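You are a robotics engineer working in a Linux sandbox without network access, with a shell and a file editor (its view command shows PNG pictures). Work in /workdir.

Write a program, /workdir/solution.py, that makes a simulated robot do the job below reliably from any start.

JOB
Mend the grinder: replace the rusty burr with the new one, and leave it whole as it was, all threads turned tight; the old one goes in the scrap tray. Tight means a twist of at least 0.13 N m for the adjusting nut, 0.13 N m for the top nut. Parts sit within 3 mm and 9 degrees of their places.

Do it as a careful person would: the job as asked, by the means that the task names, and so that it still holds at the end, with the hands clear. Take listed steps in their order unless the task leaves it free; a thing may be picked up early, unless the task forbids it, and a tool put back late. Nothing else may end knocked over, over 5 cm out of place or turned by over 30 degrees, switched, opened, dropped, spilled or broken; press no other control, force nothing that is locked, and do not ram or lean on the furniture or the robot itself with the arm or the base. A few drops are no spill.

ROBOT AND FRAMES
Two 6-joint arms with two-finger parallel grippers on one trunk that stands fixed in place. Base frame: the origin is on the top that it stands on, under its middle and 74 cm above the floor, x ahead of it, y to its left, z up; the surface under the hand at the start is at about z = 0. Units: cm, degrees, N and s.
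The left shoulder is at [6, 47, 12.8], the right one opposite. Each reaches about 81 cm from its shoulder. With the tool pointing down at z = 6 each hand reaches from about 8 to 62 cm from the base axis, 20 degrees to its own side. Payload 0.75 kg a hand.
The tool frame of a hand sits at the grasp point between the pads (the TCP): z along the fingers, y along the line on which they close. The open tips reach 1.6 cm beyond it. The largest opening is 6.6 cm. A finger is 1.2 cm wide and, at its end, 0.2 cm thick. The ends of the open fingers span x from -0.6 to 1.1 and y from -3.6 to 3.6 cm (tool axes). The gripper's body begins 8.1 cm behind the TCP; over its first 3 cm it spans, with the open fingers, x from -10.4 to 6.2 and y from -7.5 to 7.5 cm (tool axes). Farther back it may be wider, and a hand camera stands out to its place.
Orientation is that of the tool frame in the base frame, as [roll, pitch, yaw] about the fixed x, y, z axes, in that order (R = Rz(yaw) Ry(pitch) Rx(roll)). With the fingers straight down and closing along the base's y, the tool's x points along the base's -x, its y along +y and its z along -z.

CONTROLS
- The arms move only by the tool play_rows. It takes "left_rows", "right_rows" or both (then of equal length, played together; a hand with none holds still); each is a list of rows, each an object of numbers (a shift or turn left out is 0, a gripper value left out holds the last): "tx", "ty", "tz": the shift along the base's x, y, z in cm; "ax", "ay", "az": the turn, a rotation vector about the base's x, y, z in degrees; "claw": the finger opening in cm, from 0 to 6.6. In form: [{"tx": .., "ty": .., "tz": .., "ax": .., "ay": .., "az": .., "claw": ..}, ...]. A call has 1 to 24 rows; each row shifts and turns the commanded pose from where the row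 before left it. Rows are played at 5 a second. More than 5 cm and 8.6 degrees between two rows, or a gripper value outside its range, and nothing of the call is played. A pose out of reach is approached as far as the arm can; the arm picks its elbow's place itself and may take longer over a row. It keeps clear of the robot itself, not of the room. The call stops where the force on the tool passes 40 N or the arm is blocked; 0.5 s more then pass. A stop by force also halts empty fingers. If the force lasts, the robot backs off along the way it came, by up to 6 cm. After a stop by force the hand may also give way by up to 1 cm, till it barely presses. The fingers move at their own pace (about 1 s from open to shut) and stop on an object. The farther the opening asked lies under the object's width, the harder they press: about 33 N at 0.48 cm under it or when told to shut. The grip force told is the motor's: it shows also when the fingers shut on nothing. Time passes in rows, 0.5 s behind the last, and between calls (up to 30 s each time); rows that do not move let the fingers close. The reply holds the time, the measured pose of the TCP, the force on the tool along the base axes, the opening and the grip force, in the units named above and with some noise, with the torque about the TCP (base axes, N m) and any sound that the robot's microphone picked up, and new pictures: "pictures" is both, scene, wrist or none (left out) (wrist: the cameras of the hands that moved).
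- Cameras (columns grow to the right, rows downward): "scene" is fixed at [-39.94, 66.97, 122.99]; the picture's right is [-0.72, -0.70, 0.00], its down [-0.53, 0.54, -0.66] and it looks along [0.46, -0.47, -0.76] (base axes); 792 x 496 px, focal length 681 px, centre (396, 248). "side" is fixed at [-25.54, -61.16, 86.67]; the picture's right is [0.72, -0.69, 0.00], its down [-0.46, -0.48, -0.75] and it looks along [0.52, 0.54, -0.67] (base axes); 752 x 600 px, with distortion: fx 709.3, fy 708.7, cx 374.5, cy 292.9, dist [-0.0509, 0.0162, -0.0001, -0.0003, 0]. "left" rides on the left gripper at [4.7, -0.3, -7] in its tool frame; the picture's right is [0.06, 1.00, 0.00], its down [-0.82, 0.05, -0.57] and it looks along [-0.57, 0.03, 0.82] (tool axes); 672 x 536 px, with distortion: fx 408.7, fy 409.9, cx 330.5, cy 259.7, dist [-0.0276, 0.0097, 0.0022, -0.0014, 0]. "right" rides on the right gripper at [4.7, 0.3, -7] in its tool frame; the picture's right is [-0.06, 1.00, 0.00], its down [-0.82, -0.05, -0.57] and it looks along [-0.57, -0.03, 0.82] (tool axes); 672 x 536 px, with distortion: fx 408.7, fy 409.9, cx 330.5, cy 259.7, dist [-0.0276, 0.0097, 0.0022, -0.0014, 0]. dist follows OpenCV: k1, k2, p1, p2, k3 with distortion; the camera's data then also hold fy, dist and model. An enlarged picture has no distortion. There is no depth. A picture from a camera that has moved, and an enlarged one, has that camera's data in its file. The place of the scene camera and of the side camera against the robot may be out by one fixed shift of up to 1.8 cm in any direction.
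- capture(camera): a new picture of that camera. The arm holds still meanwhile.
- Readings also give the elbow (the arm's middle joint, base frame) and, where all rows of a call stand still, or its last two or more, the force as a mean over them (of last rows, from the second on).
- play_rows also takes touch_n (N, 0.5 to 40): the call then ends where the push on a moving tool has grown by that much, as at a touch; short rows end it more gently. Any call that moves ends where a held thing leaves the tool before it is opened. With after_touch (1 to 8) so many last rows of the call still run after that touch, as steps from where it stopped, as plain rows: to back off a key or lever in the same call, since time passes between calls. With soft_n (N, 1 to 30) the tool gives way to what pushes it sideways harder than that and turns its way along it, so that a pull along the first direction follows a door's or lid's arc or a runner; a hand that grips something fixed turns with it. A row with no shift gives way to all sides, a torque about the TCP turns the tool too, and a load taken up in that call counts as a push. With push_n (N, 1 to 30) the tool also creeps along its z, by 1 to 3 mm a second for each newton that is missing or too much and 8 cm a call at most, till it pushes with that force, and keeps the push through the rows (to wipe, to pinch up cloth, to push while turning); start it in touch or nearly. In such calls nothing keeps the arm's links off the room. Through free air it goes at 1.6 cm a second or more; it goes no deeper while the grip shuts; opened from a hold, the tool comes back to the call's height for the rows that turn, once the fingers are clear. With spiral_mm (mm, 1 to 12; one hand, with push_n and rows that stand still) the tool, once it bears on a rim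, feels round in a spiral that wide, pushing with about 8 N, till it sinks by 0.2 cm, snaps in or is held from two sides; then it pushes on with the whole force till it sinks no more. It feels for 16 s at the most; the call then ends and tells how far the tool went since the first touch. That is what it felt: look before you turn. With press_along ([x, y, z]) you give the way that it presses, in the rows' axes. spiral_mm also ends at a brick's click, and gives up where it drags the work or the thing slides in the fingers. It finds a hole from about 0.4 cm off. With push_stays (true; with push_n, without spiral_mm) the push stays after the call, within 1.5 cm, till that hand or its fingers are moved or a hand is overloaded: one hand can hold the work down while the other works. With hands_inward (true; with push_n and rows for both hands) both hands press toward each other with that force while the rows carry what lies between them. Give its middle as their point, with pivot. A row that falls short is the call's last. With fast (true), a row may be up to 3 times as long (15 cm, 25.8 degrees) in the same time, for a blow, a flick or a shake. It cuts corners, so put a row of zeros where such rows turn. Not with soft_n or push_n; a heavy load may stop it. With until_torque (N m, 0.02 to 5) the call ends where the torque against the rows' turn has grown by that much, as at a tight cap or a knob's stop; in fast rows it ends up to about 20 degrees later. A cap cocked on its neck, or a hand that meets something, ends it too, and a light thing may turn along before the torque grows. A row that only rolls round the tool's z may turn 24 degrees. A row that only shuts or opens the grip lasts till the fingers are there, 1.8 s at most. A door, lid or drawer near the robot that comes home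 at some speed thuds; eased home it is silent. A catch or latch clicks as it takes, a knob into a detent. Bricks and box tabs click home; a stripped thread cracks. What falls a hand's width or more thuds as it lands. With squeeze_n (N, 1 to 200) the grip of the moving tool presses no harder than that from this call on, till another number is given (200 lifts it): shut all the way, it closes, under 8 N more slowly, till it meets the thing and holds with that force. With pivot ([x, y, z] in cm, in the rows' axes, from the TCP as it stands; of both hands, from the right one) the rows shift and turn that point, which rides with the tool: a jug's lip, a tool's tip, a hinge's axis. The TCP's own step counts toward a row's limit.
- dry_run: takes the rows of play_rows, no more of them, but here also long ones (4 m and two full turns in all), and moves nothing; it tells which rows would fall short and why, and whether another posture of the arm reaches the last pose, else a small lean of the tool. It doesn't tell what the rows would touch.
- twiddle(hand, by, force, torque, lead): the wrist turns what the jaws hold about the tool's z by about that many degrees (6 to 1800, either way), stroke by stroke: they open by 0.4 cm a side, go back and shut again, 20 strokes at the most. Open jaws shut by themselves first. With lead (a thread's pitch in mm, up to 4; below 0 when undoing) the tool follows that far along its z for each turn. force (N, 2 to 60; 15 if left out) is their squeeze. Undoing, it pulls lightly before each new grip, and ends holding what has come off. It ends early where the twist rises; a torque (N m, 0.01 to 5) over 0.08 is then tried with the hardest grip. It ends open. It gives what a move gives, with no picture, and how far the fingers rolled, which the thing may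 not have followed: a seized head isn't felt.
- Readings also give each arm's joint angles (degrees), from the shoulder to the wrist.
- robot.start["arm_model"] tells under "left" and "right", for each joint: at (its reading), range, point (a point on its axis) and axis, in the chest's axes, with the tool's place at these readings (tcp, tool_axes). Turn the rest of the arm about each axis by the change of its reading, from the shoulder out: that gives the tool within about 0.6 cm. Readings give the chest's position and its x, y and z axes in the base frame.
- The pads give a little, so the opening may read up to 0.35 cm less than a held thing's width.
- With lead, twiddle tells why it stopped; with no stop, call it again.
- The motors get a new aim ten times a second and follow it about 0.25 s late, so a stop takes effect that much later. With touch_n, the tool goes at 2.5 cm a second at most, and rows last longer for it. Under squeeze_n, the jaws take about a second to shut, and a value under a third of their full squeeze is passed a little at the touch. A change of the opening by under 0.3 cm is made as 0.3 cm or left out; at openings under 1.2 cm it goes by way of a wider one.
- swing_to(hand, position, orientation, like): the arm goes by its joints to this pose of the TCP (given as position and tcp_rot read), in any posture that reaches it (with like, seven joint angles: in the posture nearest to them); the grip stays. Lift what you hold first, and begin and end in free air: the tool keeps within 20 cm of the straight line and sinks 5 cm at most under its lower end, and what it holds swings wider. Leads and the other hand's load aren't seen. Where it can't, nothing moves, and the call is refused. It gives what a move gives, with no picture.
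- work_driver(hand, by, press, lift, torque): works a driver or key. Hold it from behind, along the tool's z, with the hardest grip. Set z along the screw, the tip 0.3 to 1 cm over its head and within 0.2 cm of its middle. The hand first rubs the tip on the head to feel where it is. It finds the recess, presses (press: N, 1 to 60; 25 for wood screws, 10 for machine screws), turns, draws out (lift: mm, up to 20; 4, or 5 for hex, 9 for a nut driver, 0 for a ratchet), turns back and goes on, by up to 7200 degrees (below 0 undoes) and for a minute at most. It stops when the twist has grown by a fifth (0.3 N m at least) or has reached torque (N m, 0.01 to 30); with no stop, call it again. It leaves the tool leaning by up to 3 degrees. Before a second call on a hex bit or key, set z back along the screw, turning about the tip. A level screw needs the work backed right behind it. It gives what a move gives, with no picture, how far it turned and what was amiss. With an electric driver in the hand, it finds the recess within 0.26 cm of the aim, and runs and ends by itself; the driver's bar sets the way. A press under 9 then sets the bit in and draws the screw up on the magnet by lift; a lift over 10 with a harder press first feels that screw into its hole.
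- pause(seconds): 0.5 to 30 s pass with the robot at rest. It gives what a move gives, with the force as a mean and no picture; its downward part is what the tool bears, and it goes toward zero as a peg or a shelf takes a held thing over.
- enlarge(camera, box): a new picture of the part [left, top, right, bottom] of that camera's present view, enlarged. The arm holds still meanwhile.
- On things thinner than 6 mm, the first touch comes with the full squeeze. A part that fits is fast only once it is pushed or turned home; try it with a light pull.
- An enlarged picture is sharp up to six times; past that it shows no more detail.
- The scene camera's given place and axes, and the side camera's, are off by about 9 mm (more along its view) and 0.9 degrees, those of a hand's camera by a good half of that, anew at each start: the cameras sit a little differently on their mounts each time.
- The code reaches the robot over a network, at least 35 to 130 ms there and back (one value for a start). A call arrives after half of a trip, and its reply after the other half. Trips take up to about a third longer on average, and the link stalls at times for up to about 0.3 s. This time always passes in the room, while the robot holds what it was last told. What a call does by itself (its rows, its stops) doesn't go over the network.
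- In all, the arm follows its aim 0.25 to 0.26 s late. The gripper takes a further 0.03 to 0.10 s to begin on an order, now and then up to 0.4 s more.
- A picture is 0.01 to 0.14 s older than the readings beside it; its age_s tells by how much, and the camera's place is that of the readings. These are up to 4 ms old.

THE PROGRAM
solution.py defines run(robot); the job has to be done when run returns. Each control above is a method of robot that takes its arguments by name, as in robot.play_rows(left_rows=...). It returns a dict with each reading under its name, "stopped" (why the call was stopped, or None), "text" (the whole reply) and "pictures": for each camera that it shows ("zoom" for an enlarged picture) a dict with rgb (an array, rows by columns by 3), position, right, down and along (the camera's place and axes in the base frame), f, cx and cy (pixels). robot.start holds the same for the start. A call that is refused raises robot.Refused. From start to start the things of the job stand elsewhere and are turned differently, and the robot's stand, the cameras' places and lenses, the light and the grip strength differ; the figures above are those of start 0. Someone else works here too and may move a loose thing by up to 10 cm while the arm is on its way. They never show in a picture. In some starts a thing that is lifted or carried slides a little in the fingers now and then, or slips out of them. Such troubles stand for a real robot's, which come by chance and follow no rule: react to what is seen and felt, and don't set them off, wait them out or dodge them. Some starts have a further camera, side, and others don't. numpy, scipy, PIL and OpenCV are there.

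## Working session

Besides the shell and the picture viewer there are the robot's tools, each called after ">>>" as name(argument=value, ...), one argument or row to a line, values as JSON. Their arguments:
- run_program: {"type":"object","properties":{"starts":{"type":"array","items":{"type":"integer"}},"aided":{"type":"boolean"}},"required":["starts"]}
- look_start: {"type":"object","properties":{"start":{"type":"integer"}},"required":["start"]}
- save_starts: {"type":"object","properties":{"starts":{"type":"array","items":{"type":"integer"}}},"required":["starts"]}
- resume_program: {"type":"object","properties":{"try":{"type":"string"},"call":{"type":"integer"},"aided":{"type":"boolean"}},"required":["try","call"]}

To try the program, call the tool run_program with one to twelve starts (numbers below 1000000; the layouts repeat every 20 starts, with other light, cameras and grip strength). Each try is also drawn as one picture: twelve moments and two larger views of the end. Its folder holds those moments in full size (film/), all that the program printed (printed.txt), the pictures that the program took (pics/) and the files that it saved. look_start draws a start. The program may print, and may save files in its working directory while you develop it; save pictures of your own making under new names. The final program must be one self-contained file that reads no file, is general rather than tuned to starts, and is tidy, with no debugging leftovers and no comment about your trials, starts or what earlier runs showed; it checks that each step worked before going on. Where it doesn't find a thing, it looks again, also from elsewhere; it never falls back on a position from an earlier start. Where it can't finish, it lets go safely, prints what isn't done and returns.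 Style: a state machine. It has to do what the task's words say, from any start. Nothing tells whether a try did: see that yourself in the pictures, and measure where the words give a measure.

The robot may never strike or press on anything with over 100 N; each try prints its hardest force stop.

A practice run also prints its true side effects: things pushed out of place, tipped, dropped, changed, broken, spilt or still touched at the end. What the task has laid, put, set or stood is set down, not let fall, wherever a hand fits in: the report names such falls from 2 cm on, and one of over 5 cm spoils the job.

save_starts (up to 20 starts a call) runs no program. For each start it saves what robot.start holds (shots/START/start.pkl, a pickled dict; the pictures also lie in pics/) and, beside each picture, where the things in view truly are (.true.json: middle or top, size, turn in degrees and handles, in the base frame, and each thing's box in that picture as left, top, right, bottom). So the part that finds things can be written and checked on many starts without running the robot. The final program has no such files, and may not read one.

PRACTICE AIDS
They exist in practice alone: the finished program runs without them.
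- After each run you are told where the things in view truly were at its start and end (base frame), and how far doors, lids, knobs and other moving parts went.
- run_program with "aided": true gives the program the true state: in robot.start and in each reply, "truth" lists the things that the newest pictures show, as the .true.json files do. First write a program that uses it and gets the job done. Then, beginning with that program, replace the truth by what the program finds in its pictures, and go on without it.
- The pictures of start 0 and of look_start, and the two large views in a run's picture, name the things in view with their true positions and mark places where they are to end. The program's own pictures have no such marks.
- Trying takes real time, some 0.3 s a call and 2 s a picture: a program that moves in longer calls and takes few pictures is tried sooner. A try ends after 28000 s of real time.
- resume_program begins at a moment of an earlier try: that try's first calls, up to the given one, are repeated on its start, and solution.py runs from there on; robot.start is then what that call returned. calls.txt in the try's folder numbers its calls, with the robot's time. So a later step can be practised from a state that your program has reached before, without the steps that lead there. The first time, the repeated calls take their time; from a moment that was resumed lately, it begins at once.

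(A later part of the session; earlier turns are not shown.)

```bash
cd /workdir && cat src/h_job.py
```

```text
# ---------------------------------------------------------------- the job

STROKE = 160.0          # how far the hand rolls to either side when it turns a nut
TIGHT = 0.195           # N m with which a nut is done up: well over what is asked, and under what the pads bear
OVER_GRINDER = 20.6     # fingertips at this height are clear of the whole grinder
OVER_TABLE = 5.5        # and at this height of all that lies on the table
MOST_STEPS, MOST_TROUBLES = 300, 20

# Where a part is tried, one after the other, against the place at which the shaft is seen: x, y and yaw.
TRIES = [(0, 0, 0), (0, 0, 0), *[(*(0.07 * heading(a)), 0) for a in (0, 180, 60, 240, 120, 300)], (0, 0, 4), (0, 0, -4),
         *[(*(0.14 * heading(a)), 0) for a in (30, 210, 90, 270, 150, 330)]]


class Job:
    """A state machine: every state does one step, checks it and returns the next state."""

    def __init__(self, robot):
        self.robot = robot
        self.arms = [Arm(robot, side) for side in ('left', 'right')]
        self.scene = Scene(self.arms)
        self.nuts = {name: 'tight' for name, part in PARTS.items() if part.pitch}   # or 'running', or 'free'
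        self.parked = set()
        self.troubles = 0

    def run(self):
        state = self.survey
        for _ in range(MOST_STEPS):
            try:
                state = state()
            except (Trouble, self.robot.Refused) as trouble:
                print(f'Trouble: {trouble}.')
                self.troubles += 1
                state = self.recover
            if state is None:
                return
            if self.troubles > MOST_TROUBLES:
                break
        self.give_up()

    @property
    def due(self):
        """The part that is to be brought to its place next, once the rusty burr is out."""
        if 'rusty burr' in self.scene.stack:
            return None
        return ['burr', *UPPER_PARTS, None][len(self.scene.stack)] if self.scene.scrapped else 'rusty burr'

    # ---- states: finding out and deciding

    def survey(self):
        """Finds the grinder, the tray, the new burr and the bare table, and learns the arms' errors."""
        scene = self.scene = Scene(self.arms)
        x, y, turn = ((13, 24, 0), (20, 21, 25), (11, 30, 12))[self.troubles % 3]
        shots = []
        for arm in self.arms:
            self.arm, side = arm, np.sign(arm.shoulder[1])
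            for yaw in (-130, -60, 10):
                arm.travel(pointing_down((x, y * side, 30), (yaw + turn) * side))
                shots.append(scene.shoot(arm))
            scene.fit_mount(arm, shots[-3:])
        fixed = [View(picture) for name, picture in self.robot.start['pictures'].items() if name in ('scene', 'side')]
        scene.guess_grinder([(shot.view, shot.camera) for shot in shots] + [(view, view.read) for view in fixed])
        worker, close = self.nearest(scene.grinder), []
        for arm in sorted(self.arms, key=lambda arm: arm is worker):
            self.use(arm)
            for _ in self.look_round(scene.grinder, TRAVEL):
                close.append(scene.calibrate(arm, first=not close))
        if not close:
            raise Trouble('no hand can get a look at the grinder')
        scene.find_crank(close)
        for name in ('tray', 'burr'):
            any(scene.spot(name, shot, EXTENT - 9, 0.88) for shot in close + shots)
        scene.chart(close + shots)
        return self.choose

    def choose(self):
        scene, top = self.scene, self.scene.top
        if scene.missing:
            return self.search
        if scene.held:
            return self.carry
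        if 'rusty burr' in scene.stack or top and scene.stack[top] > PARTS[top].seat + PARTS[top].thread + 0.3:
            return self.lift_off if self.nuts.get(top, 'free') == 'free' else self.unscrew
        if self.nuts.get(top, 'tight') != 'tight':
            return self.screw_on
        return self.pick_up if self.due else self.inspect

    def carry(self):
        """Decides whether the held part goes to its place or on the table."""
        name = self.scene.held
        arm = self.use(next(arm for arm in self.arms if arm.hold is not None))
        if name != self.due:
            return self.park
        limit = np.inf if name in self.parked or arm is self.finisher(name) else DETOUR
        if Planner(self.scene, name).goal(arm, arm.hold)[0] >= limit:
            return self.park
        return self.scrap if name == 'rusty burr' else self.fit_on

    def search(self):
        """Looks for a missing thing, first where it was last and then all over the table."""
        scene = self.scene
        name = max(scene.missing)
        last = scene.lying[name][:2, 3]
        for place in [last, *sorted(lattice(MIDDLE, 18, 18), key=lambda place: norm(place - last))]:
            arm = self.use(self.nearest(upright(*place)))
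            for _ in self.look_round(upright(*place), TRAVEL + 5):
                if scene.spot(name, scene.shoot(arm), EXTENT - 9, 0.85):
                    return self.choose
        self.troubles += MOST_TROUBLES // 2
        raise Trouble(f'the {name} is nowhere to be seen')

    def inspect(self):
        """Makes sure that the rusty burr is still in the tray."""
        scene = self.scene
        arm = self.use(self.nearest(scene.lying['tray']))
        next(self.look_round(scene.lying['tray'], TRAVEL), None)
        for name in ('tray', 'rusty burr'):
            scene.locate(arm, name)
        return self.finish if scene.scrapped else self.choose

    # ---- states: at the grinder

    def unscrew(self):
        """Undoes the nut on top, till two strokes have begun at the very end of its thread."""
        name, part = self.scene.top, PARTS[self.scene.top]
        arm, rise, last_strokes = self.reach_round_nut(), part.pitch * STROKE / 180, 0
        self.nuts[name] = 'running'
        for _ in range(int(part.thread / rise) + 4):
            self.regrip(-STROKE)
            left = part.seat + part.thread - self.scene.stack[name]
            arm.spin(2 * STROKE, sink=-np.clip(left, 0, rise))
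            last_strokes += left < 0.12
            if last_strokes == 2:
                break
        self.open(name)
        arm.spin(-arm.roll)
        self.nuts[name] = 'free'
        return self.choose

    def lift_off(self):
        """Draws the top part off the shaft, watching that the grinder stays on the table."""
        scene, name = self.scene, self.scene.top
        arm = self.use(self.nearest(scene.grinder))
        self.reach_round(Planner(scene, name).lift_off(arm))
        self.close(name)
        start, way = arm.pose, CLEAR + 0.5 - scene.stack[name]
        scene.take(arm, name, scene.on_shaft(scene.stack[name]))
        for rise in np.linspace(0.8, way, int(way / 3) + 2):
            if not arm.creep(raised(start, rise), 0.5, 15) or scene.rise(arm, rise) > 0.4:
                arm.creep(start, 0.4, 5)
                self.leave_on_shaft('running')
                raise Trouble(f'the {name} does not come off')
        scene.measure_hold(arm)
        return self.choose

    def fit_on(self):
        """Slides the held part down the shaft, trying a little to the side where it catches."""
        scene, arm, name = self.scene, self.arm, self.scene.held
        rest = PARTS[name].seat + PARTS[name].thread
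        yaw = Planner(scene, name).goal(arm, arm.hold)[1]

        def tool(z, x=0, y=0, turn=0):
            return scene.on_shaft(z, yaw) @ upright(x, y, 0, turn) @ inv(arm.hold)

        arm.travel(scene.open_view(arm, tool(CLEAR + 2), grinder_shape(scene.stack), scene.grinder))
        scene.sight(arm, afresh=True)
        scene.measure_hold(arm)
        arm.travel(tool(CLEAR + 0.5))
        arm.settle(tool(CLEAR), 0.15)
        height = CLEAR
        for offset in TRIES:
            scene.sight(arm)
            scene.measure_hold(arm, closely=True)
            arm.settle(tool(height, *offset), 0.05, 0.2, free=height == CLEAR)
            arm.creep(tool(rest - 0.6, *offset), 0.3, 5)
            height = (arm.pose @ arm.hold)[2, 3]
            if height < rest + 0.35:
                self.leave_on_shaft('free')
                self.gauge()
                return self.choose
            height = min(height + 0.8, CLEAR)
            arm.creep(tool(height, *offset), 0.6)
        raise Trouble(f'the {name} does not go down the shaft')

    def screw_on(self):
        """Runs the nut on top down in whole strokes, and the last of the way in short steps till it is tight."""
        name, part = self.scene.top, PARTS[self.scene.top]
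        arm, idle = self.reach_round_nut(), []
        for _ in range(5):
            arm.spin_on(-8)
            idle.append(arm.twist)
        for stroke in range(int(part.thread / part.pitch) + 8):
            self.regrip(STROKE)
            self.nuts[name], gap = 'running', self.scene.stack[name] - part.seat
            if stroke == 3 and gap > part.thread - part.pitch:
                break
            if gap > 1.3 * part.pitch + 0.1:
                arm.spin(-2 * STROKE, sink=0.3, until_torque=0.3)
            elif self.tighten(np.median(idle)):
                self.open(name)
                self.gauge()
                if self.scene.stack[name] > part.seat + 0.2:
                    break
                self.nuts[name] = 'tight'
                return self.choose
        print(f'The {name} does not run down its thread, and is put on anew.')
        self.troubles += 1
        self.open(name)
        return self.refit_nut

    def refit_nut(self):
        self.unscrew()
        return self.lift_off

    # ---- states: on the table

    def park(self):
        """Puts the held part down on bare table, within reach of the arm that is to carry it on."""
        scene, arm, name = self.scene, self.arm, self.scene.held
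        poses = Planner(scene, name).parkings(arm, self.finisher(name) if name == self.due else None)
        pose = next((pose for pose in poses[:15] if arm.allows(pose @ inv(arm.hold))), None)
        if pose is None:
            raise Trouble(f'there is no room for the {name}')
        self.set_down(pose)
        self.parked.add(name)
        return self.choose

    def scrap(self):
        """Stands the rusty burr in the middle of the tray."""
        scene, arm = self.scene, self.arm
        yaw = Planner(scene, scene.held).goal(arm, arm.hold)[1]
        above = upright(*scene.lying['tray'][:2, 3], CLEAR + 2, yaw) @ inv(arm.hold)
        arm.travel(scene.open_view(arm, above, TRAY, scene.lying['tray']))
        if scene.locate(arm, 'tray'):
            self.set_down(upright(*scene.lying['tray'][:2, 3], TRAY_FLOOR, yaw))
        return self.choose

    def pick_up(self):
        """Takes the part that is due from the table."""
        scene, name, part = self.scene, self.due, PARTS[self.due]
        planner = Planner(scene, name)
        options = planner.pick_ups(self.arms, np.inf) * (name in self.parked) or planner.pick_ups(self.arms, DETOUR)

        def tool(tips=part.tips):
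            return raised(scene.lying[name], tips - part.tips) @ inv(hold)

        for arm, hold in options[:60]:
            if self.use(arm).allows(tool()):
                break
        else:
            scene.missing.add(name)
            raise Trouble(f'no hand can get at the {name}')
        arm.grip(part.width + SPARE_OPENING)
        arm.travel(tool(OVER_TABLE))
        if not scene.locate(arm, name):
            return self.pick_up
        arm.settle(tool(max(part.height, 2) + 0.8), 0.15, 0.3)
        if not (arm.creep(tool(part.tips + 0.4), 0.6, 6) and scene.locate(arm, name)):
            raise Trouble(f'the fingers do not get round the {name}')
        arm.settle(tool(), 0.08, 0.08)
        self.close(name)
        scene.take(arm, name, scene.lying[name])
        arm.glide(raised(arm.pose, 3), 1)
        scene.measure_hold(arm)
        return self.choose

    # ---- states: after trouble, and at the end

    def recover(self):
        """Gets the hand free and finds out what it still holds."""
        scene, arm = self.scene, self.arm
        arm.anchor()
        if scene.held and not arm.grips(PARTS[scene.held].width):
            scene.lose(*scene.let_go(arm))
        if not scene.held:
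            arm.grip(max(arm.opening + SPARE_OPENING, 4.2))
        if arm.pose[2, 3] < TRAVEL - 2:
            arm.creep(raised(arm.pose, TRAVEL - 2 - arm.pose[2, 3]), 1)
        return self.survey if scene.bare is None else self.take_stock

    def take_stock(self):
        """Finds the grinder again and what is on top of its shaft."""
        scene = self.scene
        arm = self.use(min(self.arms, key=lambda arm: (arm.hold is not None, arm is not self.nearest(scene.grinder))))
        for name in scene.missing - {'tray'}:
            if norm((scene.lying[name] - scene.grinder)[:2, 3]) < 3:
                scene.put_on(name, PARTS[name].seat + PARTS[name].thread)
        for _ in self.look_round(scene.grinder, TRAVEL, first=self.troubles):
            scene.sight(arm, unsure=scene.top, afresh=True)
            if not scene.top or scene.gauge(arm):
                return self.choose
        if scene.top:
            scene.lose(scene.top, scene.grinder)
        return self.choose

    def finish(self):
        for arm in self.arms:
            self.retire(arm)
        print('The grinder is whole with its new burr, both nuts are tight, and the rusty burr is in the tray.')

    def give_up(self):
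        """Sets down what is held, takes the hands away and tells what is left to do."""
        scene = self.scene
        steps = [self.recover, *[lambda: scene.held and self.carry() and self.park()] * 3]
        for step in steps + [lambda arm=arm: self.retire(arm) for arm in self.arms]:
            with suppress(Trouble, self.robot.Refused):
                step()
        undone = [f'the {name} is not on the grinder' for name in ['burr', *UPPER_PARTS] if name not in scene.stack]
        undone += [f'the {name} is not tight' for name, state in self.nuts.items() if state != 'tight']
        undone += ['the rusty burr is not seen in the tray'] * (not scene.scrapped)
        print('Not done: ' + '; '.join(undone) + '.')

    # ---- moves that the states share

    def nearest(self, pose):
        return min(self.arms, key=lambda arm: norm(pose[:2, 3] - arm.shoulder[:2]))

    def finisher(self, name):
        """The arm that is nearest to where the part is to end."""
        return self.nearest(self.scene.lying['tray'] if name == 'rusty burr' else self.scene.grinder)

    def retire(self, arm):
        self.arm = arm
        rest = pointing_down((25, 42 * np.sign(arm.shoulder[1]), TRAVEL + 6), 0)
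        if norm((arm.pose - rest)[:3, 3]) > 4:
            arm.travel(rest)

    def use(self, arm):
        """Takes the other arm out of this one's way."""
        self.retire(next(other for other in self.arms if other is not arm))
        self.arm = arm
        return arm

    def look_round(self, pose, height, first=0):
        """Takes the hand to one vantage point after another from which its camera shows that place."""
        arm, place = self.arm, pose[:2, 3]
        outward, beyond = arm.outward(place), max(0, norm(place - arm.shoulder[:2]) - 55)
        for roll, back, over in np.roll([(0, 8, 3), (-70, 5, 0), (70, 5, 0)], -first, 0):
            yaw = outward + roll / (1 + beyond / 5)
            vantage = pointing_down((*(place - back * heading(yaw) - beyond * heading(outward)), height + over), yaw)
            if arm.allows(vantage):
                arm.travel(vantage)
                yield vantage

    def gauge(self):
        """Measures the height of the top part, which has to be on the shaft."""
        if not self.scene.gauge(self.arm):
            raise Trouble(f'the {self.scene.top} is not to be seen on the shaft')

    def reach_round(self, hold):
        """Brings the open fingers round the top part, so that they would hold it like that."""
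        scene, arm, name = self.scene, self.arm, self.scene.top

        def tool(tips=0.0):
            return scene.on_shaft(max(scene.stack[name], tips - PARTS[name].tips)) @ inv(hold)

        arm.grip(PARTS[name].width + SPARE_OPENING)
        if np.any(arm.miss(tool()) > (0.5, 0.5, 60)):
            arm.travel(tool(OVER_GRINDER + 0.6))
            scene.sight(arm, unsure=None if name == 'cover' else name, afresh=True)
            arm.travel(tool(OVER_GRINDER))
            arm.settle(tool(OVER_GRINDER), 0.15, 0.3)
            if not arm.creep(raised(tool(), 0.3), 0.8, 8):
                raise Trouble(f'the fingers do not get round the {name}')
        else:
            arm.spin(wrap(facing(tool()) - facing(arm.pose)))
        self.gauge()
        arm.settle(tool(), 0.07, 0.1)

    def on_axis(self, yaw):
        """The tool pose for turning the nut on top."""
        scene = self.scene
        return pointing_down(scene.on_shaft(scene.stack[scene.top] + PARTS[scene.top].tips + TIPS)[:3, 3], yaw)

    def reach_round_nut(self):
        scene = self.scene
        arm = self.use(self.nearest(scene.grinder))
        self.reach_round(inv(self.on_axis(arm.outward(scene.grinder[:2, 3]))) @ scene.on_shaft(scene.stack[scene.top]))
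        return arm

    def regrip(self, roll):
        """Lets go of the nut, rolls the wrist to that side and grips the nut again, right on the wrist's axis."""
        arm, name = self.arm, self.scene.top
        self.open(name)
        arm.spin(roll - arm.roll)
        self.gauge()
        arm.settle(self.on_axis(facing(arm.pose)), 0.07)
        self.close(name)

    def tighten(self, idle):
        """One stroke in short steps. True once the twist, less that of the empty hand, shows the nut to be tight."""
        arm, twists = self.arm, [0.1]
        arm.relax()
        while arm.roll > -STROKE:
            arm.spin_on(-3 if twists[-1] > 0.08 else -8)
            twists.append((arm.steady_twist() if arm.twist - idle > 0.12 else arm.twist) - idle)
            if twists[-1] > TIGHT or min(twists[-5:]) > TIGHT - 0.035:
                return True
            if twists[-1] < max(twists) - 0.05 > 0.1:
                break
        return False

    def close(self, name):
        self.arm.grip(0)
        if not self.arm.grips(PARTS[name].width):
            raise Trouble(f'the fingers have not closed on the {name}')

    def open(self, name):
        if self.arm.opening < PARTS[name].width + 0.5:
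            self.arm.relax()
            self.arm.grip(PARTS[name].width + SPARE_OPENING)

    def leave_on_shaft(self, thread):
        """Lets go of the held part on the shaft; a nut is then in that state."""
        name, pose = self.scene.let_go(self.arm)
        self.scene.put_on(name, pose[2, 3])
        if name in self.nuts:
            self.nuts[name] = thread
        self.open(name)

    def set_down(self, pose):
        """Lowers the held part till it is felt to stand, lets go, and sees where it is."""
        scene, arm, name = self.scene, self.arm, self.scene.held
        arm.travel(raised(pose, OVER_TABLE - 1) @ inv(arm.hold))
        scene.measure_hold(arm)
        arm.settle(raised(pose, 1.8) @ inv(arm.hold), 0.25, 0.3)
        arm.creep(raised(pose, -1.2) @ inv(arm.hold), 0.3, 5)
        if (arm.pose @ arm.hold - pose)[2, 3] > 0.65:
            scene.bar(pose[:2, 3])
            raise Trouble(f'something is in the way of the {name}')
        scene.lying[name] = levelled(scene.let_go(arm)[1])
        self.open(name)
        arm.creep(raised(arm.pose, max(PARTS[name].height - PARTS[name].tips + 1, 2.5)), 1.2)
        scene.locate(arm, name)


def run(robot):
    Job(robot).run()
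```

```bash
cd /workdir && cat src/a_geom.py src/b_model.py src/d_arm.py
```

```text
from collections import namedtuple
from contextlib import suppress
from copy import copy

import cv2
import numpy as np
from scipy.ndimage import binary_closing, distance_transform_edt, gaussian_filter1d, map_coordinates
from scipy.spatial import cKDTree
from scipy.spatial.transform import Rotation

# ---------------------------------------------------------------- geometry (cm, degrees)

inv = np.linalg.inv
norm = np.linalg.norm


def frame(at=(0, 0, 0), turn=(0, 0, 0)):
    """Rigid transform from a position and a rotation vector."""
    T = np.eye(4)
    T[:3, :3] = Rotation.from_rotvec(np.array(turn, float), degrees=True).as_matrix()
    T[:3, 3] = at
    return T


def upright(x, y, z=0.0, yaw=0.0):
    return frame((x, y, z), (0, 0, yaw))


def apply(T, points):
    return np.asarray(points, float) @ T[:3, :3].T + T[:3, 3]


def turn_of(T):
    return Rotation.from_matrix(T[:3, :3]).as_rotvec(degrees=True)


def twist_of(T):
    return np.r_[T[:3, 3], turn_of(T)]


def yaw_of(T):
    return np.degrees(np.arctan2(T[1, 0], T[0, 0]))


def tilt_of(T):
    return np.degrees(np.arccos(np.clip(abs(T[2, 2]), 0, 1)))


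def wrap(angle, period=360.0):
    return (angle + period / 2) % period - period / 2


def bearing(v):
    return np.degrees(np.arctan2(v[1], v[0]))


def heading(yaw):
    return np.array([np.cos(np.radians(yaw)), np.sin(np.radians(yaw))])


def spread(*sigmas):
    return np.diag(np.square(np.array(sigmas, float)))


def jacobian(function, x):
    here = function(x)
    return np.array([function(x + 1e-3 * d) - here for d in np.eye(len(x))]).T / 1e-3


def shifted(T, by):
    return frame(by) @ T


def raised(T, by):
    return shifted(T, (0, 0, by))


def levelled(T):
    return upright(*T[:3, 3], yaw_of(T))


def lattice(centre, reach, step):
    line = np.arange(-round(reach / step), round(reach / step) + 1) * step
    return np.stack(np.meshgrid(line, line), -1).reshape(-1, 2) + centre


# ---------------------------------------------------------------- shapes

PAINT = dict(table=(175, 163, 130), wood=(115, 70, 38), red=(150, 42, 34), iron=(52, 51, 50), brass=(135, 95, 20),
             blue=(62, 86, 94), steel=(140, 135, 120), rust=(105, 62, 36), green=(62, 98, 58), black=(24, 23, 20))

# A convex piece. Its outline counts with that weight; a crease shows even against its own paint.
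Solid = namedtuple('Solid', 'name paint points weight crease', defaults=(1.0, False))

# A part of the grinder: the height of its seat, its own height, its width where it is gripped, the height of the
# fingertips on it, the turn after which it fits again (0: any), the pitch and length of its thread, and how far
# it tips over when it is loose on the shaft.
Part = namedtuple('Part', 'shape seat height width tips period pitch thread droop', defaults=(0, 0.0, 0.0, 0.0))


def lathe(*profile, at=(0, 0)):
    """Points of a turned shape from (radius, z) pairs."""
    ring = np.array([heading(a) for a in np.arange(0, 360, 5.0)])
    return np.concatenate([np.c_[r * ring + at, np.full(len(ring), z)] for r, z in profile])


def block(*profile, corner=0.0):
    """Points of a square shape from (half width, z) pairs."""
    angles = np.add.outer(np.arange(4) * 90.0, np.linspace(0, 90, 5) if corner else [45.0])
    return np.array([[*((half - corner) * np.sign(heading(row.mean())) + corner * heading(a)), z]
                     for half, z in profile for row in angles for a in row])


def placed(solids, T):
    return [solid._replace(points=apply(T, solid.points)) for solid in solids]


def radius_of(solids):
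    return max(norm(solid.points[:, :2], axis=1).max() for solid in solids)


def fingers(opening):
    shape = np.array([(0.85, 0.2, 1.6), (0.85, -0.012, 1.6), (-0.12, -0.015, 1.6), (2.1, 2.9, -4.6),
                      (-2.95, 0.78, -6.1), (-1, 4, -6.1)]) + (0, opening / 2, 0)
    return [Solid('finger', 'black', shape * (1, side, 1)) for side in (1, -1)]


def burr_shape(paint):
    return [Solid('cone', paint, lathe((1.71, 0), (1.71, 0.3), (1.25, 2.0)), 0.3),
            Solid('neck', paint, lathe((1.25, 2.0), (1.25, 3.6)), 0.5),
            Solid('face', paint, lathe((1.25, 3.6)), 1, True),
            Solid('hole', 'black', block((0.68, 3.6)), 1, True)]


def crank_shape():
    x = np.linspace(1.1, 7.9, 10)
    y = 0.71 * np.sin((x - 1.27) / 7.2 * 2 * np.pi)
    across = [0.56 * heading(90 + np.degrees(np.arctan(slope))) for slope in np.gradient(y, x)]
    cuts = [[(*(p + side * d), z) for side in (-1, 1) for z in (0, 0.33)] for p, d in zip(np.c_[x, y], across)]
    return [*[Solid('arm', 'iron', np.array(a + b)) for a, b in zip(cuts, cuts[1:])],
            Solid('arm', 'iron', lathe((0.98, 0), (0.98, 0.33), at=(8.5, 0))),
            Solid('hub', 'iron', lathe((1.3, 0), (1.3, 1.4))),
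            Solid('hole', 'black', block((0.44, 1.4)), 1, True),
            Solid('stem', 'wood', lathe((0.55, 0.3), (0.65, 1.9), at=(8.5, 0)), 0),
            Solid('knob', 'wood', lathe((0.8, 1.7), (1.27, 2.14), (1.27, 3.28), (0.8, 3.7), at=(8.5, 0)))]


def ring_shape(paint, radius, height, hole):
    return [Solid('wall', paint, lathe((radius, 0), (radius, height)), 0.5),
            Solid('face', paint, lathe((radius, height)), 1, True), hole]


PARTS = {
    'rusty burr': Part(burr_shape('rust'), 8.2, 3.6, 2.5, 2.35, 90),
    'burr': Part(burr_shape('steel'), 8.2, 3.6, 2.5, 2.35, 90),
    'cover': Part([Solid('dome', 'red', lathe((5, 0.55), (5, 0.79), (3.9, 1.66), (3, 2.2))),
                   Solid('boss', 'red', lathe((1.575, 2.25), (1.575, 3.65)), 0.4, True),
                   Solid('hole', 'steel', lathe((0.655, 3.7)), 1, True)], 10.3, 3.7, 3.15, 2.6),
    'adjusting nut': Part(ring_shape('brass', 2.09, 1.1, Solid('hole', 'brass', lathe((0.66, 1.1)), 1, True)),
                          14.0, 1.1, 4.2, 0.2, 0, 0.175, 1.1),
    'collar': Part(ring_shape('blue', 1.4, 0.9, Solid('hole', 'black', block((0.44, 0.9)), 1, True)),
                   15.1, 0.9, 2.8, 0.22, 90),
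    'crank': Part(crank_shape(), 16.0, 1.4, 2.6, 0.3, 360, droop=5.5),
    'top nut': Part([Solid('cap', 'brass', lathe((1.25, 0), (1.25, 1.28), (0.98, 1.76), (0.45, 1.99)))],
                    17.4, 2.0, 2.5, 0.3, 0, 0.1, 0.6)}
UPPER_PARTS = ['cover', 'adjusting nut', 'collar', 'crank', 'top nut']
TRAY = [Solid('tray', 'green', block((5.2, 0), (5.5, 1.6), (5.5, 2.2), corner=1.2))]
TRAY_FLOOR = 0.4
CLEAR = 19.1        # a part whose foot is this high is off the shaft
BODY = [Solid('foot', 'wood', block((6.69, 0.1), (6.69, 1.05), corner=0.25)),
        Solid('box', 'wood', block((5.75, 0.9), (5.75, 6.6)), 0),
        Solid('plate', 'wood', block((6.36, 6.85), (6.36, 7.34), corner=0.25)),
        Solid('throat', 'iron', lathe((3, 7.4), (4.8, 10)), 0),
        Solid('hopper', 'iron', lathe((5, 10), (5, 10.8))),
        Solid('bowl', 'black', lathe((4.635, 10.8)), 1, True)]
TRUNK = [Solid('trunk', 'iron', lathe((radius, top), at=(x, 0))) for x, radius, top in
         ((0, 5, 5), (0, 3.2, 13), (-1, 2, 60))]


def shape_of(name):
    return TRAY if name == 'tray' else PARTS[name].shape


def period_of(name):
    return 90 if name == 'tray' else PARTS[name].period


def shaft_above(z):
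    """What shows of the shaft over that height."""
    sections = [('big square', block, 0.6, 8.6, 11.6, 0), ('thread', lathe, 0.6, 11.8, 14.85, 1),
                ('square', block, 0.4, 15.0, 17.27, 0.5), ('tip', lathe, 0.3, 17.4, 18.5, 1)]
    return [Solid(name, 'steel', form((half, max(low, z)), (half, high)), weight)
            for name, form, half, low, high, weight in sections if high > z + 0.1]


def grinder_shape(stack, unsure=None):
    """The grinder with parts at these heights on its shaft. Only what is sure to be in place counts for its outline."""
    solids, top = list(BODY), 0
    for name, height in stack.items():
        for solid in placed(PARTS[name].shape, upright(0, 0, height)):
            loose = name == unsure or solid.name in ('arm', 'knob', 'cone')
            solids += [] if solid.name == 'hole' else [solid._replace(weight=0 if loose else solid.weight)]
        top = height + PARTS[name].height
    return solids + shaft_above(top)


def columns(solids):
    """The room that solids take up on the table, as points with the height of their tops."""
    points = []
    for solid in solids:
        rim = cv2.convexHull(solid.points[:, :2].astype(np.float32))
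        grid = lattice(rim[:, 0].mean(0), np.ptp(rim[:, 0], axis=0).max() / 2, 0.8)
        inside = [point for point in grid if cv2.pointPolygonTest(rim, point.tolist(), False) > 0]
        points += [(*point, solid.points[:, 2].max()) for point in [*rim[::3, 0], *inside]]
    return np.array(points)


# ---------------------------------------------------------------- an arm

JOINTS = [0, 1, 3, 4, 5, 6]
BAND = np.array([0.2, 0.6, 0.3, 0.3, 0.25, 0.25])       # how far a joint trails its aim before it moves
LEAVE = np.array([0.03, 0.05, 0.05, 0.5, 0.4, 0.4])     # joint errors not worth chasing
PADS = np.array([0.25, 0, 1.1])                         # where the fingertips bear on a part, in the tool's frame
TIPS = 1.6                                              # how far the fingertips reach beyond the TCP
TRAVEL = 26.0                                           # height of the TCP on its way from place to place


class Trouble(Exception):
    """A step did not go as it should."""


def pointing_down(at, yaw, lean=0.0):
    """Tool pose with the camera looking toward the yaw; a lean swings the fingertips that way."""
    return upright(*at, yaw) @ frame(turn=(0, 180 - lean, 0))


def facing(tool):
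    return bearing(-tool[:2, 0])


def row_of(step):
    return dict(zip(('tx', 'ty', 'tz', 'ax', 'ay', 'az'), step.tolist()))


class Arm:
    """Moves one arm in true coordinates, allowing for its joints' offsets and friction."""

    def __init__(self, robot, side):
        self.robot, self.side = robot, side
        model, chest = robot.start['arm_model'][side], np.array(robot.start['chest position'], float)
        chest = np.round(chest, 1)
        axes = np.array(model['axis'], float)[JOINTS]
        self.axes = axes / norm(axes, axis=1)[:, None]
        self.points = np.array(model['point'], float)[JOINTS] + chest
        self.zero = np.array(model['at'], float)[JOINTS]
        self.limits = np.array(model['range'], float)[JOINTS]
        self.shoulder = self.points[1]
        u, _, v = np.linalg.svd(np.array(model['tool_axes'], float).T)
        self.tip = np.eye(4)
        self.tip[:3, :3], self.tip[:3, 3] = u @ v, model['tcp'] + chest
        self.upper, self.fore, self.length = norm(np.diff([*self.points[[1, 2, 4]], self.tip[:3, 3]], axis=0), axis=1)
        self.handed = np.sign(self.axes[5, 2])
        self.offsets, self.sag = np.zeros(6), np.zeros(6)
        self.hold = None
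        self.note(robot.start)
        self.aim = self.solve(pointing_down(self.read[:3, 3], 0), self.q)
        self.lens = View(robot.start['pictures'][side])
        self.mount = inv(self.read) @ self.lens.read

    def forward(self, q, slopes=False):
        T, lines = np.eye(4), []
        for axis, point, angle in zip(self.axes, self.points, q - self.zero):
            lines.append((apply(T, point), T[:3, :3] @ axis))
            T = T @ frame(point, axis * angle) @ frame(-point)
        T = T @ self.tip
        if slopes:
            return T, np.array([np.r_[np.radians(np.cross(a, T[:3, 3] - p)), a] for p, a in lines]).T
        return T

    def solve(self, T, q, free=slice(0, 6), rounds=30):
        """Joint angles for the tool pose; with three joints free, for its working point alone."""
        q = np.array(q, float)
        point = self.point if free.stop == 3 else np.zeros(3)
        for _ in range(rounds):
            now, slopes = self.forward(q, True)
            miss = np.r_[apply(T, point) - apply(now, point), turn_of(T @ inv(now))][free]
            if norm(miss) < 1e-3:
                break
            slopes = slopes[free, free]
            step = slopes.T @ np.linalg.solve(slopes @ slopes.T + 1e-5 * np.eye(len(miss)), miss)
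            q[free] += step * min(1, 20 / np.abs(step).max())
        return q

    def note(self, reply):
        """Takes over the readings of a reply."""
        side = self.side
        self.read = frame(reply[side + '_position'])
        self.read[:3, :3] = Rotation.from_euler('xyz', reply[side + '_tcp_rot'], degrees=True).as_matrix()
        self.q = self.solve(self.read, np.array(reply[side + '_joint angles'])[JOINTS], rounds=2)
        self.force = np.array(reply[side + '_wrist_force'])
        self.twist = -np.dot(reply[side + '_moment'], self.read[:3, 2])
        self.opening = reply[side + '_opening']
        self.reply = reply
        return reply

    @property
    def pose(self):
        return self.forward(self.q + self.offsets)

    @property
    def camera(self):
        return self.pose @ self.mount

    @property
    def point(self):
        """The point of the tool that has to be in the right place: the foot of what it holds, else its pads."""
        return PADS if self.hold is None else self.hold[:3, 3]

    @property
    def roll(self):
        """How far the wrist is rolled anticlockwise from the middle of its range."""
        return self.handed * self.q[5]

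    def outward(self, at):
        return bearing(np.asarray(at)[:2] - self.shoulder[:2])

    def attitude(self, tool):
        """The tool's lean (a rotation vector) and roll, reckoned from the arm's own plane."""
        own = upright(0, 0, 0, -self.outward(tool[:3, 3])) @ tool
        axis = np.cross((0, 0, -1), own[:3, 2])
        lean = axis * tilt_of(own) / max(norm(axis), 1e-9)
        return np.r_[lean[:2], facing(frame(turn=-lean) @ own)]

    def posed(self, at, attitude):
        lean = frame(turn=(*attitude[:2], 0))
        return upright(*at, self.outward(at)) @ lean @ pointing_down((0, 0, 0), attitude[2])

    def wrist(self, tool):
        return apply(tool, (0, 0, -self.length))

    def spare(self, tool):
        """How much farther the arm could stretch from this pose."""
        return self.upper + self.fore - norm(self.wrist(tool) - self.shoulder)

    def reaches(self, tool):
        near = norm((self.wrist(tool) - self.shoulder)[:2]) < 18
        return self.spare(tool) > 1.2 and abs(self.attitude(tool)[2]) < 162 and not near

    def eased(self, tool):
        """The pose, leaning outward as far as it takes to reach it."""
        attitude = self.attitude(tool)
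        while self.spare(tool) < 1.0 and attitude[1] > -70:
            attitude[1] -= 0.5
            tool = self.posed(tool[:3, 3], attitude)
        return tool

    def balls(self, tool, opening):
        """The forearm and the hand as balls: x, y, z and radius."""
        half = opening / 2
        hand = np.array([(0.3, half + 0.3, 1, 0.7), (0.2, half + 1, -1.5, 1.5), (-0.5, half + 2, -4.5, 2.5),
                         (0, 4.5, -10.5, 3.2), (3.8, 1.5, -9, 2.6), (-7.5, 2, -10.8, 3), (0, 1, -15, 5)])
        hand = np.r_[hand, hand * (1, -1, 1, 1)]
        wrist = self.wrist(tool)
        span = wrist - self.shoulder
        rise = np.arcsin(span[2] / norm(span)) + np.arccos(min(norm(span) / (self.upper + self.fore), 1))
        elbow = self.shoulder + self.upper * np.r_[np.cos(rise) * heading(bearing(span)), np.sin(rise)]
        forearm = np.c_[np.linspace(wrist, elbow, 7), np.full(7, 3.8)]
        return np.r_[np.c_[apply(tool, hand[:, :3]), hand[:, 3]], forearm]

    @property
    def slack(self):
        """Where in its friction band each joint is aimed."""
        return np.clip(self.aim - self.q - self.sag, -BAND, BAND)

    def rows(self, postures):
        """The rows that take the command from the present aim through these postures."""
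        aim, rows = self.aim, []
        for posture in postures:
            before, after = self.forward(aim), self.forward(posture + self.sag)
            turn = 23.9 if np.allclose(aim[:5], (posture + self.sag)[:5]) else 8.4
            step = np.r_[after[:3, 3] - before[:3, 3], turn_of(after @ inv(before))]
            parts = int(max(norm(step[:3]) / 4.5, norm(step[3:]) / turn)) + 1
            rows += [row_of(step / parts)] * parts
            aim = posture + self.sag
        return rows

    def play(self, postures, free=True, **options):
        """Aims the joints at these angles in turn, over and above their sag, which moves in free air reveal."""
        start, rows = self.q, self.rows(postures)
        self.aim = postures[-1] + self.sag
        for first in range(0, len(rows), 24):
            reply = self.note(self.robot.play_rows(**{self.side + '_rows': rows[first:first + 24]}, **options))
            if reply['stopped'] or 'out of reach' in reply['text']:
                raise Trouble(f'the {self.side} arm did not get through ({reply["stopped"] or "out of reach"})')
        if free:
            moved = self.q - start
            slack = np.where(np.abs(moved) > 2 * BAND, 0.5 * (self.slack + BAND * np.sign(moved)), self.slack)
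            self.sag = np.clip(self.aim - self.q - slack, -2, 2)
            self.aim = self.q + slack + self.sag

    def anchor(self):
        """Gives the arm its present pose as an outright command, so that its aim is known exactly."""
        self.sag = np.zeros(6)
        self.aim = self.q
        angles = Rotation.from_matrix(self.read[:3, :3]).as_euler('xyz', degrees=True)
        with suppress(self.robot.Refused):
            self.note(self.robot.swing_to(hand=self.side, position=self.read[:3, 3].tolist(),
                                          orientation=angles.tolist(), like=self.reply[self.side + '_joint angles']))

    def path(self, start, target, pace, turn):
        """Poses along a straight line; the wrist rolls the way that its limits allow."""
        start, end = (np.r_[T[:3, 3], self.attitude(T)] for T in (start, self.eased(target)))
        change = end - start
        count = int(max(norm(change[:3]) / pace, norm(change[3:5]) * 1.4 / turn, abs(change[5]) / turn)) + 1
        return [self.eased(self.posed(point[:3], point[3:])) for point in np.linspace(start, end, count + 1)[1:]]

    def route(self, target):
        """Up to the travelling height, across, and down to the target."""
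        here = self.pose
        if norm((here - target)[:2, 3]) < 1 and abs(wrap(facing(here) - facing(target))) < 15:
            return [target]
        height = max(TRAVEL, target[2, 3])
        return [raised(T, height - T[2, 3]) for T in (here, target) if T[2, 3] < height - 1] + [target]

    def allows(self, target):
        """Whether the robot would let the hand travel to the target."""
        poses = [self.pose]
        for corner in self.route(target):
            poses += self.path(poses[-1], corner, 25, 60)
        steps = [np.r_[(b - a)[:3, 3], turn_of(b @ inv(a))] for a, b in zip(poses, poses[1:])]
        return 'fall short' not in self.robot.dry_run(**{self.side + '_rows': [row_of(s) for s in steps]})['text']

    def glide(self, target, pace=3.0):
        """A straight move of that many cm a row."""
        q, slack, postures = self.q + self.offsets, self.slack, []
        for pose in self.path(self.pose, target, pace, 7):
            following = self.solve(pose, q)
            slack = np.clip(slack + 5 * (following - q), -BAND, BAND)
            q = following
            postures.append(q - self.offsets + slack)
        self.play(postures)

    def travel(self, target):
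        for corner in self.route(target):
            self.glide(corner)

    def nudge(self, target, free=True):
        """A short move in which each joint is first taken across its friction band."""
        now, target = self.q + self.offsets, self.eased(target)
        goal = self.solve(target, now)
        goal[3:] = np.where(np.abs(goal - now) < LEAVE, now, goal)[3:]
        step = self.solve(target, goal, slice(0, 3)) - now
        moving = np.abs(step) > np.minimum(LEAVE, 0.05)
        self.play([self.q + np.where(moving, BAND * np.sign(step), 0.5 * self.slack) + moving * step], free)

    def miss(self, target):
        """How far the tool is from the target: sideways, in height, and turned."""
        pose, target = self.pose, self.eased(target)
        shift = apply(pose, self.point) - apply(target, self.point)
        return np.array([norm(shift[:2]), abs(shift[2]), norm(turn_of(inv(pose) @ target))])

    def settle(self, target, sideways, height=0.15, free=True):
        """Nudges the tool to the target, asking a little less with every try."""
        for attempt in range(14):
            if np.all(self.miss(target) < np.array([sideways, height, 0.9]) * (1 + max(0, attempt - 5) / 6)):
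                return
            self.nudge(target, free)
        if np.any(self.miss(target) > (0.3 + sideways, 0.3 + height, 3)):
            raise Trouble(f'the {self.side} hand does not come to its place')

    def creep(self, target, step, firm=np.inf):
        """Straight up or down in short corrected steps. False where the push against the tool grows that firm."""
        rise = (apply(target, self.point) - apply(self.pose, self.point))[2]
        count = int(abs(rise) / step) + 1
        pushes = [0.0]
        for left in range(count - 1, -1, -1):
            self.nudge(raised(target, -rise * left / count), free=False)
            push = -np.sign(rise) * self.force[2]
            if push > max(np.median(pushes), 0) + firm:
                return False
            pushes.append(push)
        return True

    def relax(self):
        """Stops pushing on whatever the tool touches."""
        self.play([self.q], free=False)

    def spin(self, by, sink=0.0, **options):
        """Turns the hand anticlockwise about its axis while the other joints rest, or sink by so many cm."""
        q = self.solve(raised(self.pose, -sink), self.q + self.offsets) - self.offsets
        roll = np.eye(6)[5] * self.handed * (by + BAND[5] * np.sign(by))
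        self.play([q + roll * t for t in np.linspace(0, 1, int(abs(by) / 23) + 2)], free=False, **options)

    def spin_on(self, by):
        """Turns the hand a little farther and leaves the aim of the other joints as it is."""
        self.play([self.aim - self.sag + np.eye(6)[5] * self.handed * by], free=False)

    def steady_twist(self):
        """The mean of several readings of the twist."""
        twists = [self.twist]
        for _ in range(3):
            self.note(self.robot.pause(seconds=0.5))
            twists.append(self.twist)
        return np.mean(twists)

    def grip(self, opening):
        self.note(self.robot.play_rows(**{self.side + '_rows': [{'claw': float(min(opening, 6.6))}]}))

    def grips(self, width):
        return abs(self.opening + 0.1 - width) < 0.3 and self.reply[self.side + '_grip_force'] > 8

    def look(self, box=None):
        if box is None:
            return View(self.robot.capture(camera=self.side)['pictures'][self.side])
        return View(self.robot.enlarge(camera=self.side, box=[int(b) for b in box])['pictures']['zoom'])

    def hand(self):
        """The fingers as a body in the hand's camera."""
        return fingers(self.opening), inv(self.mount)
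```

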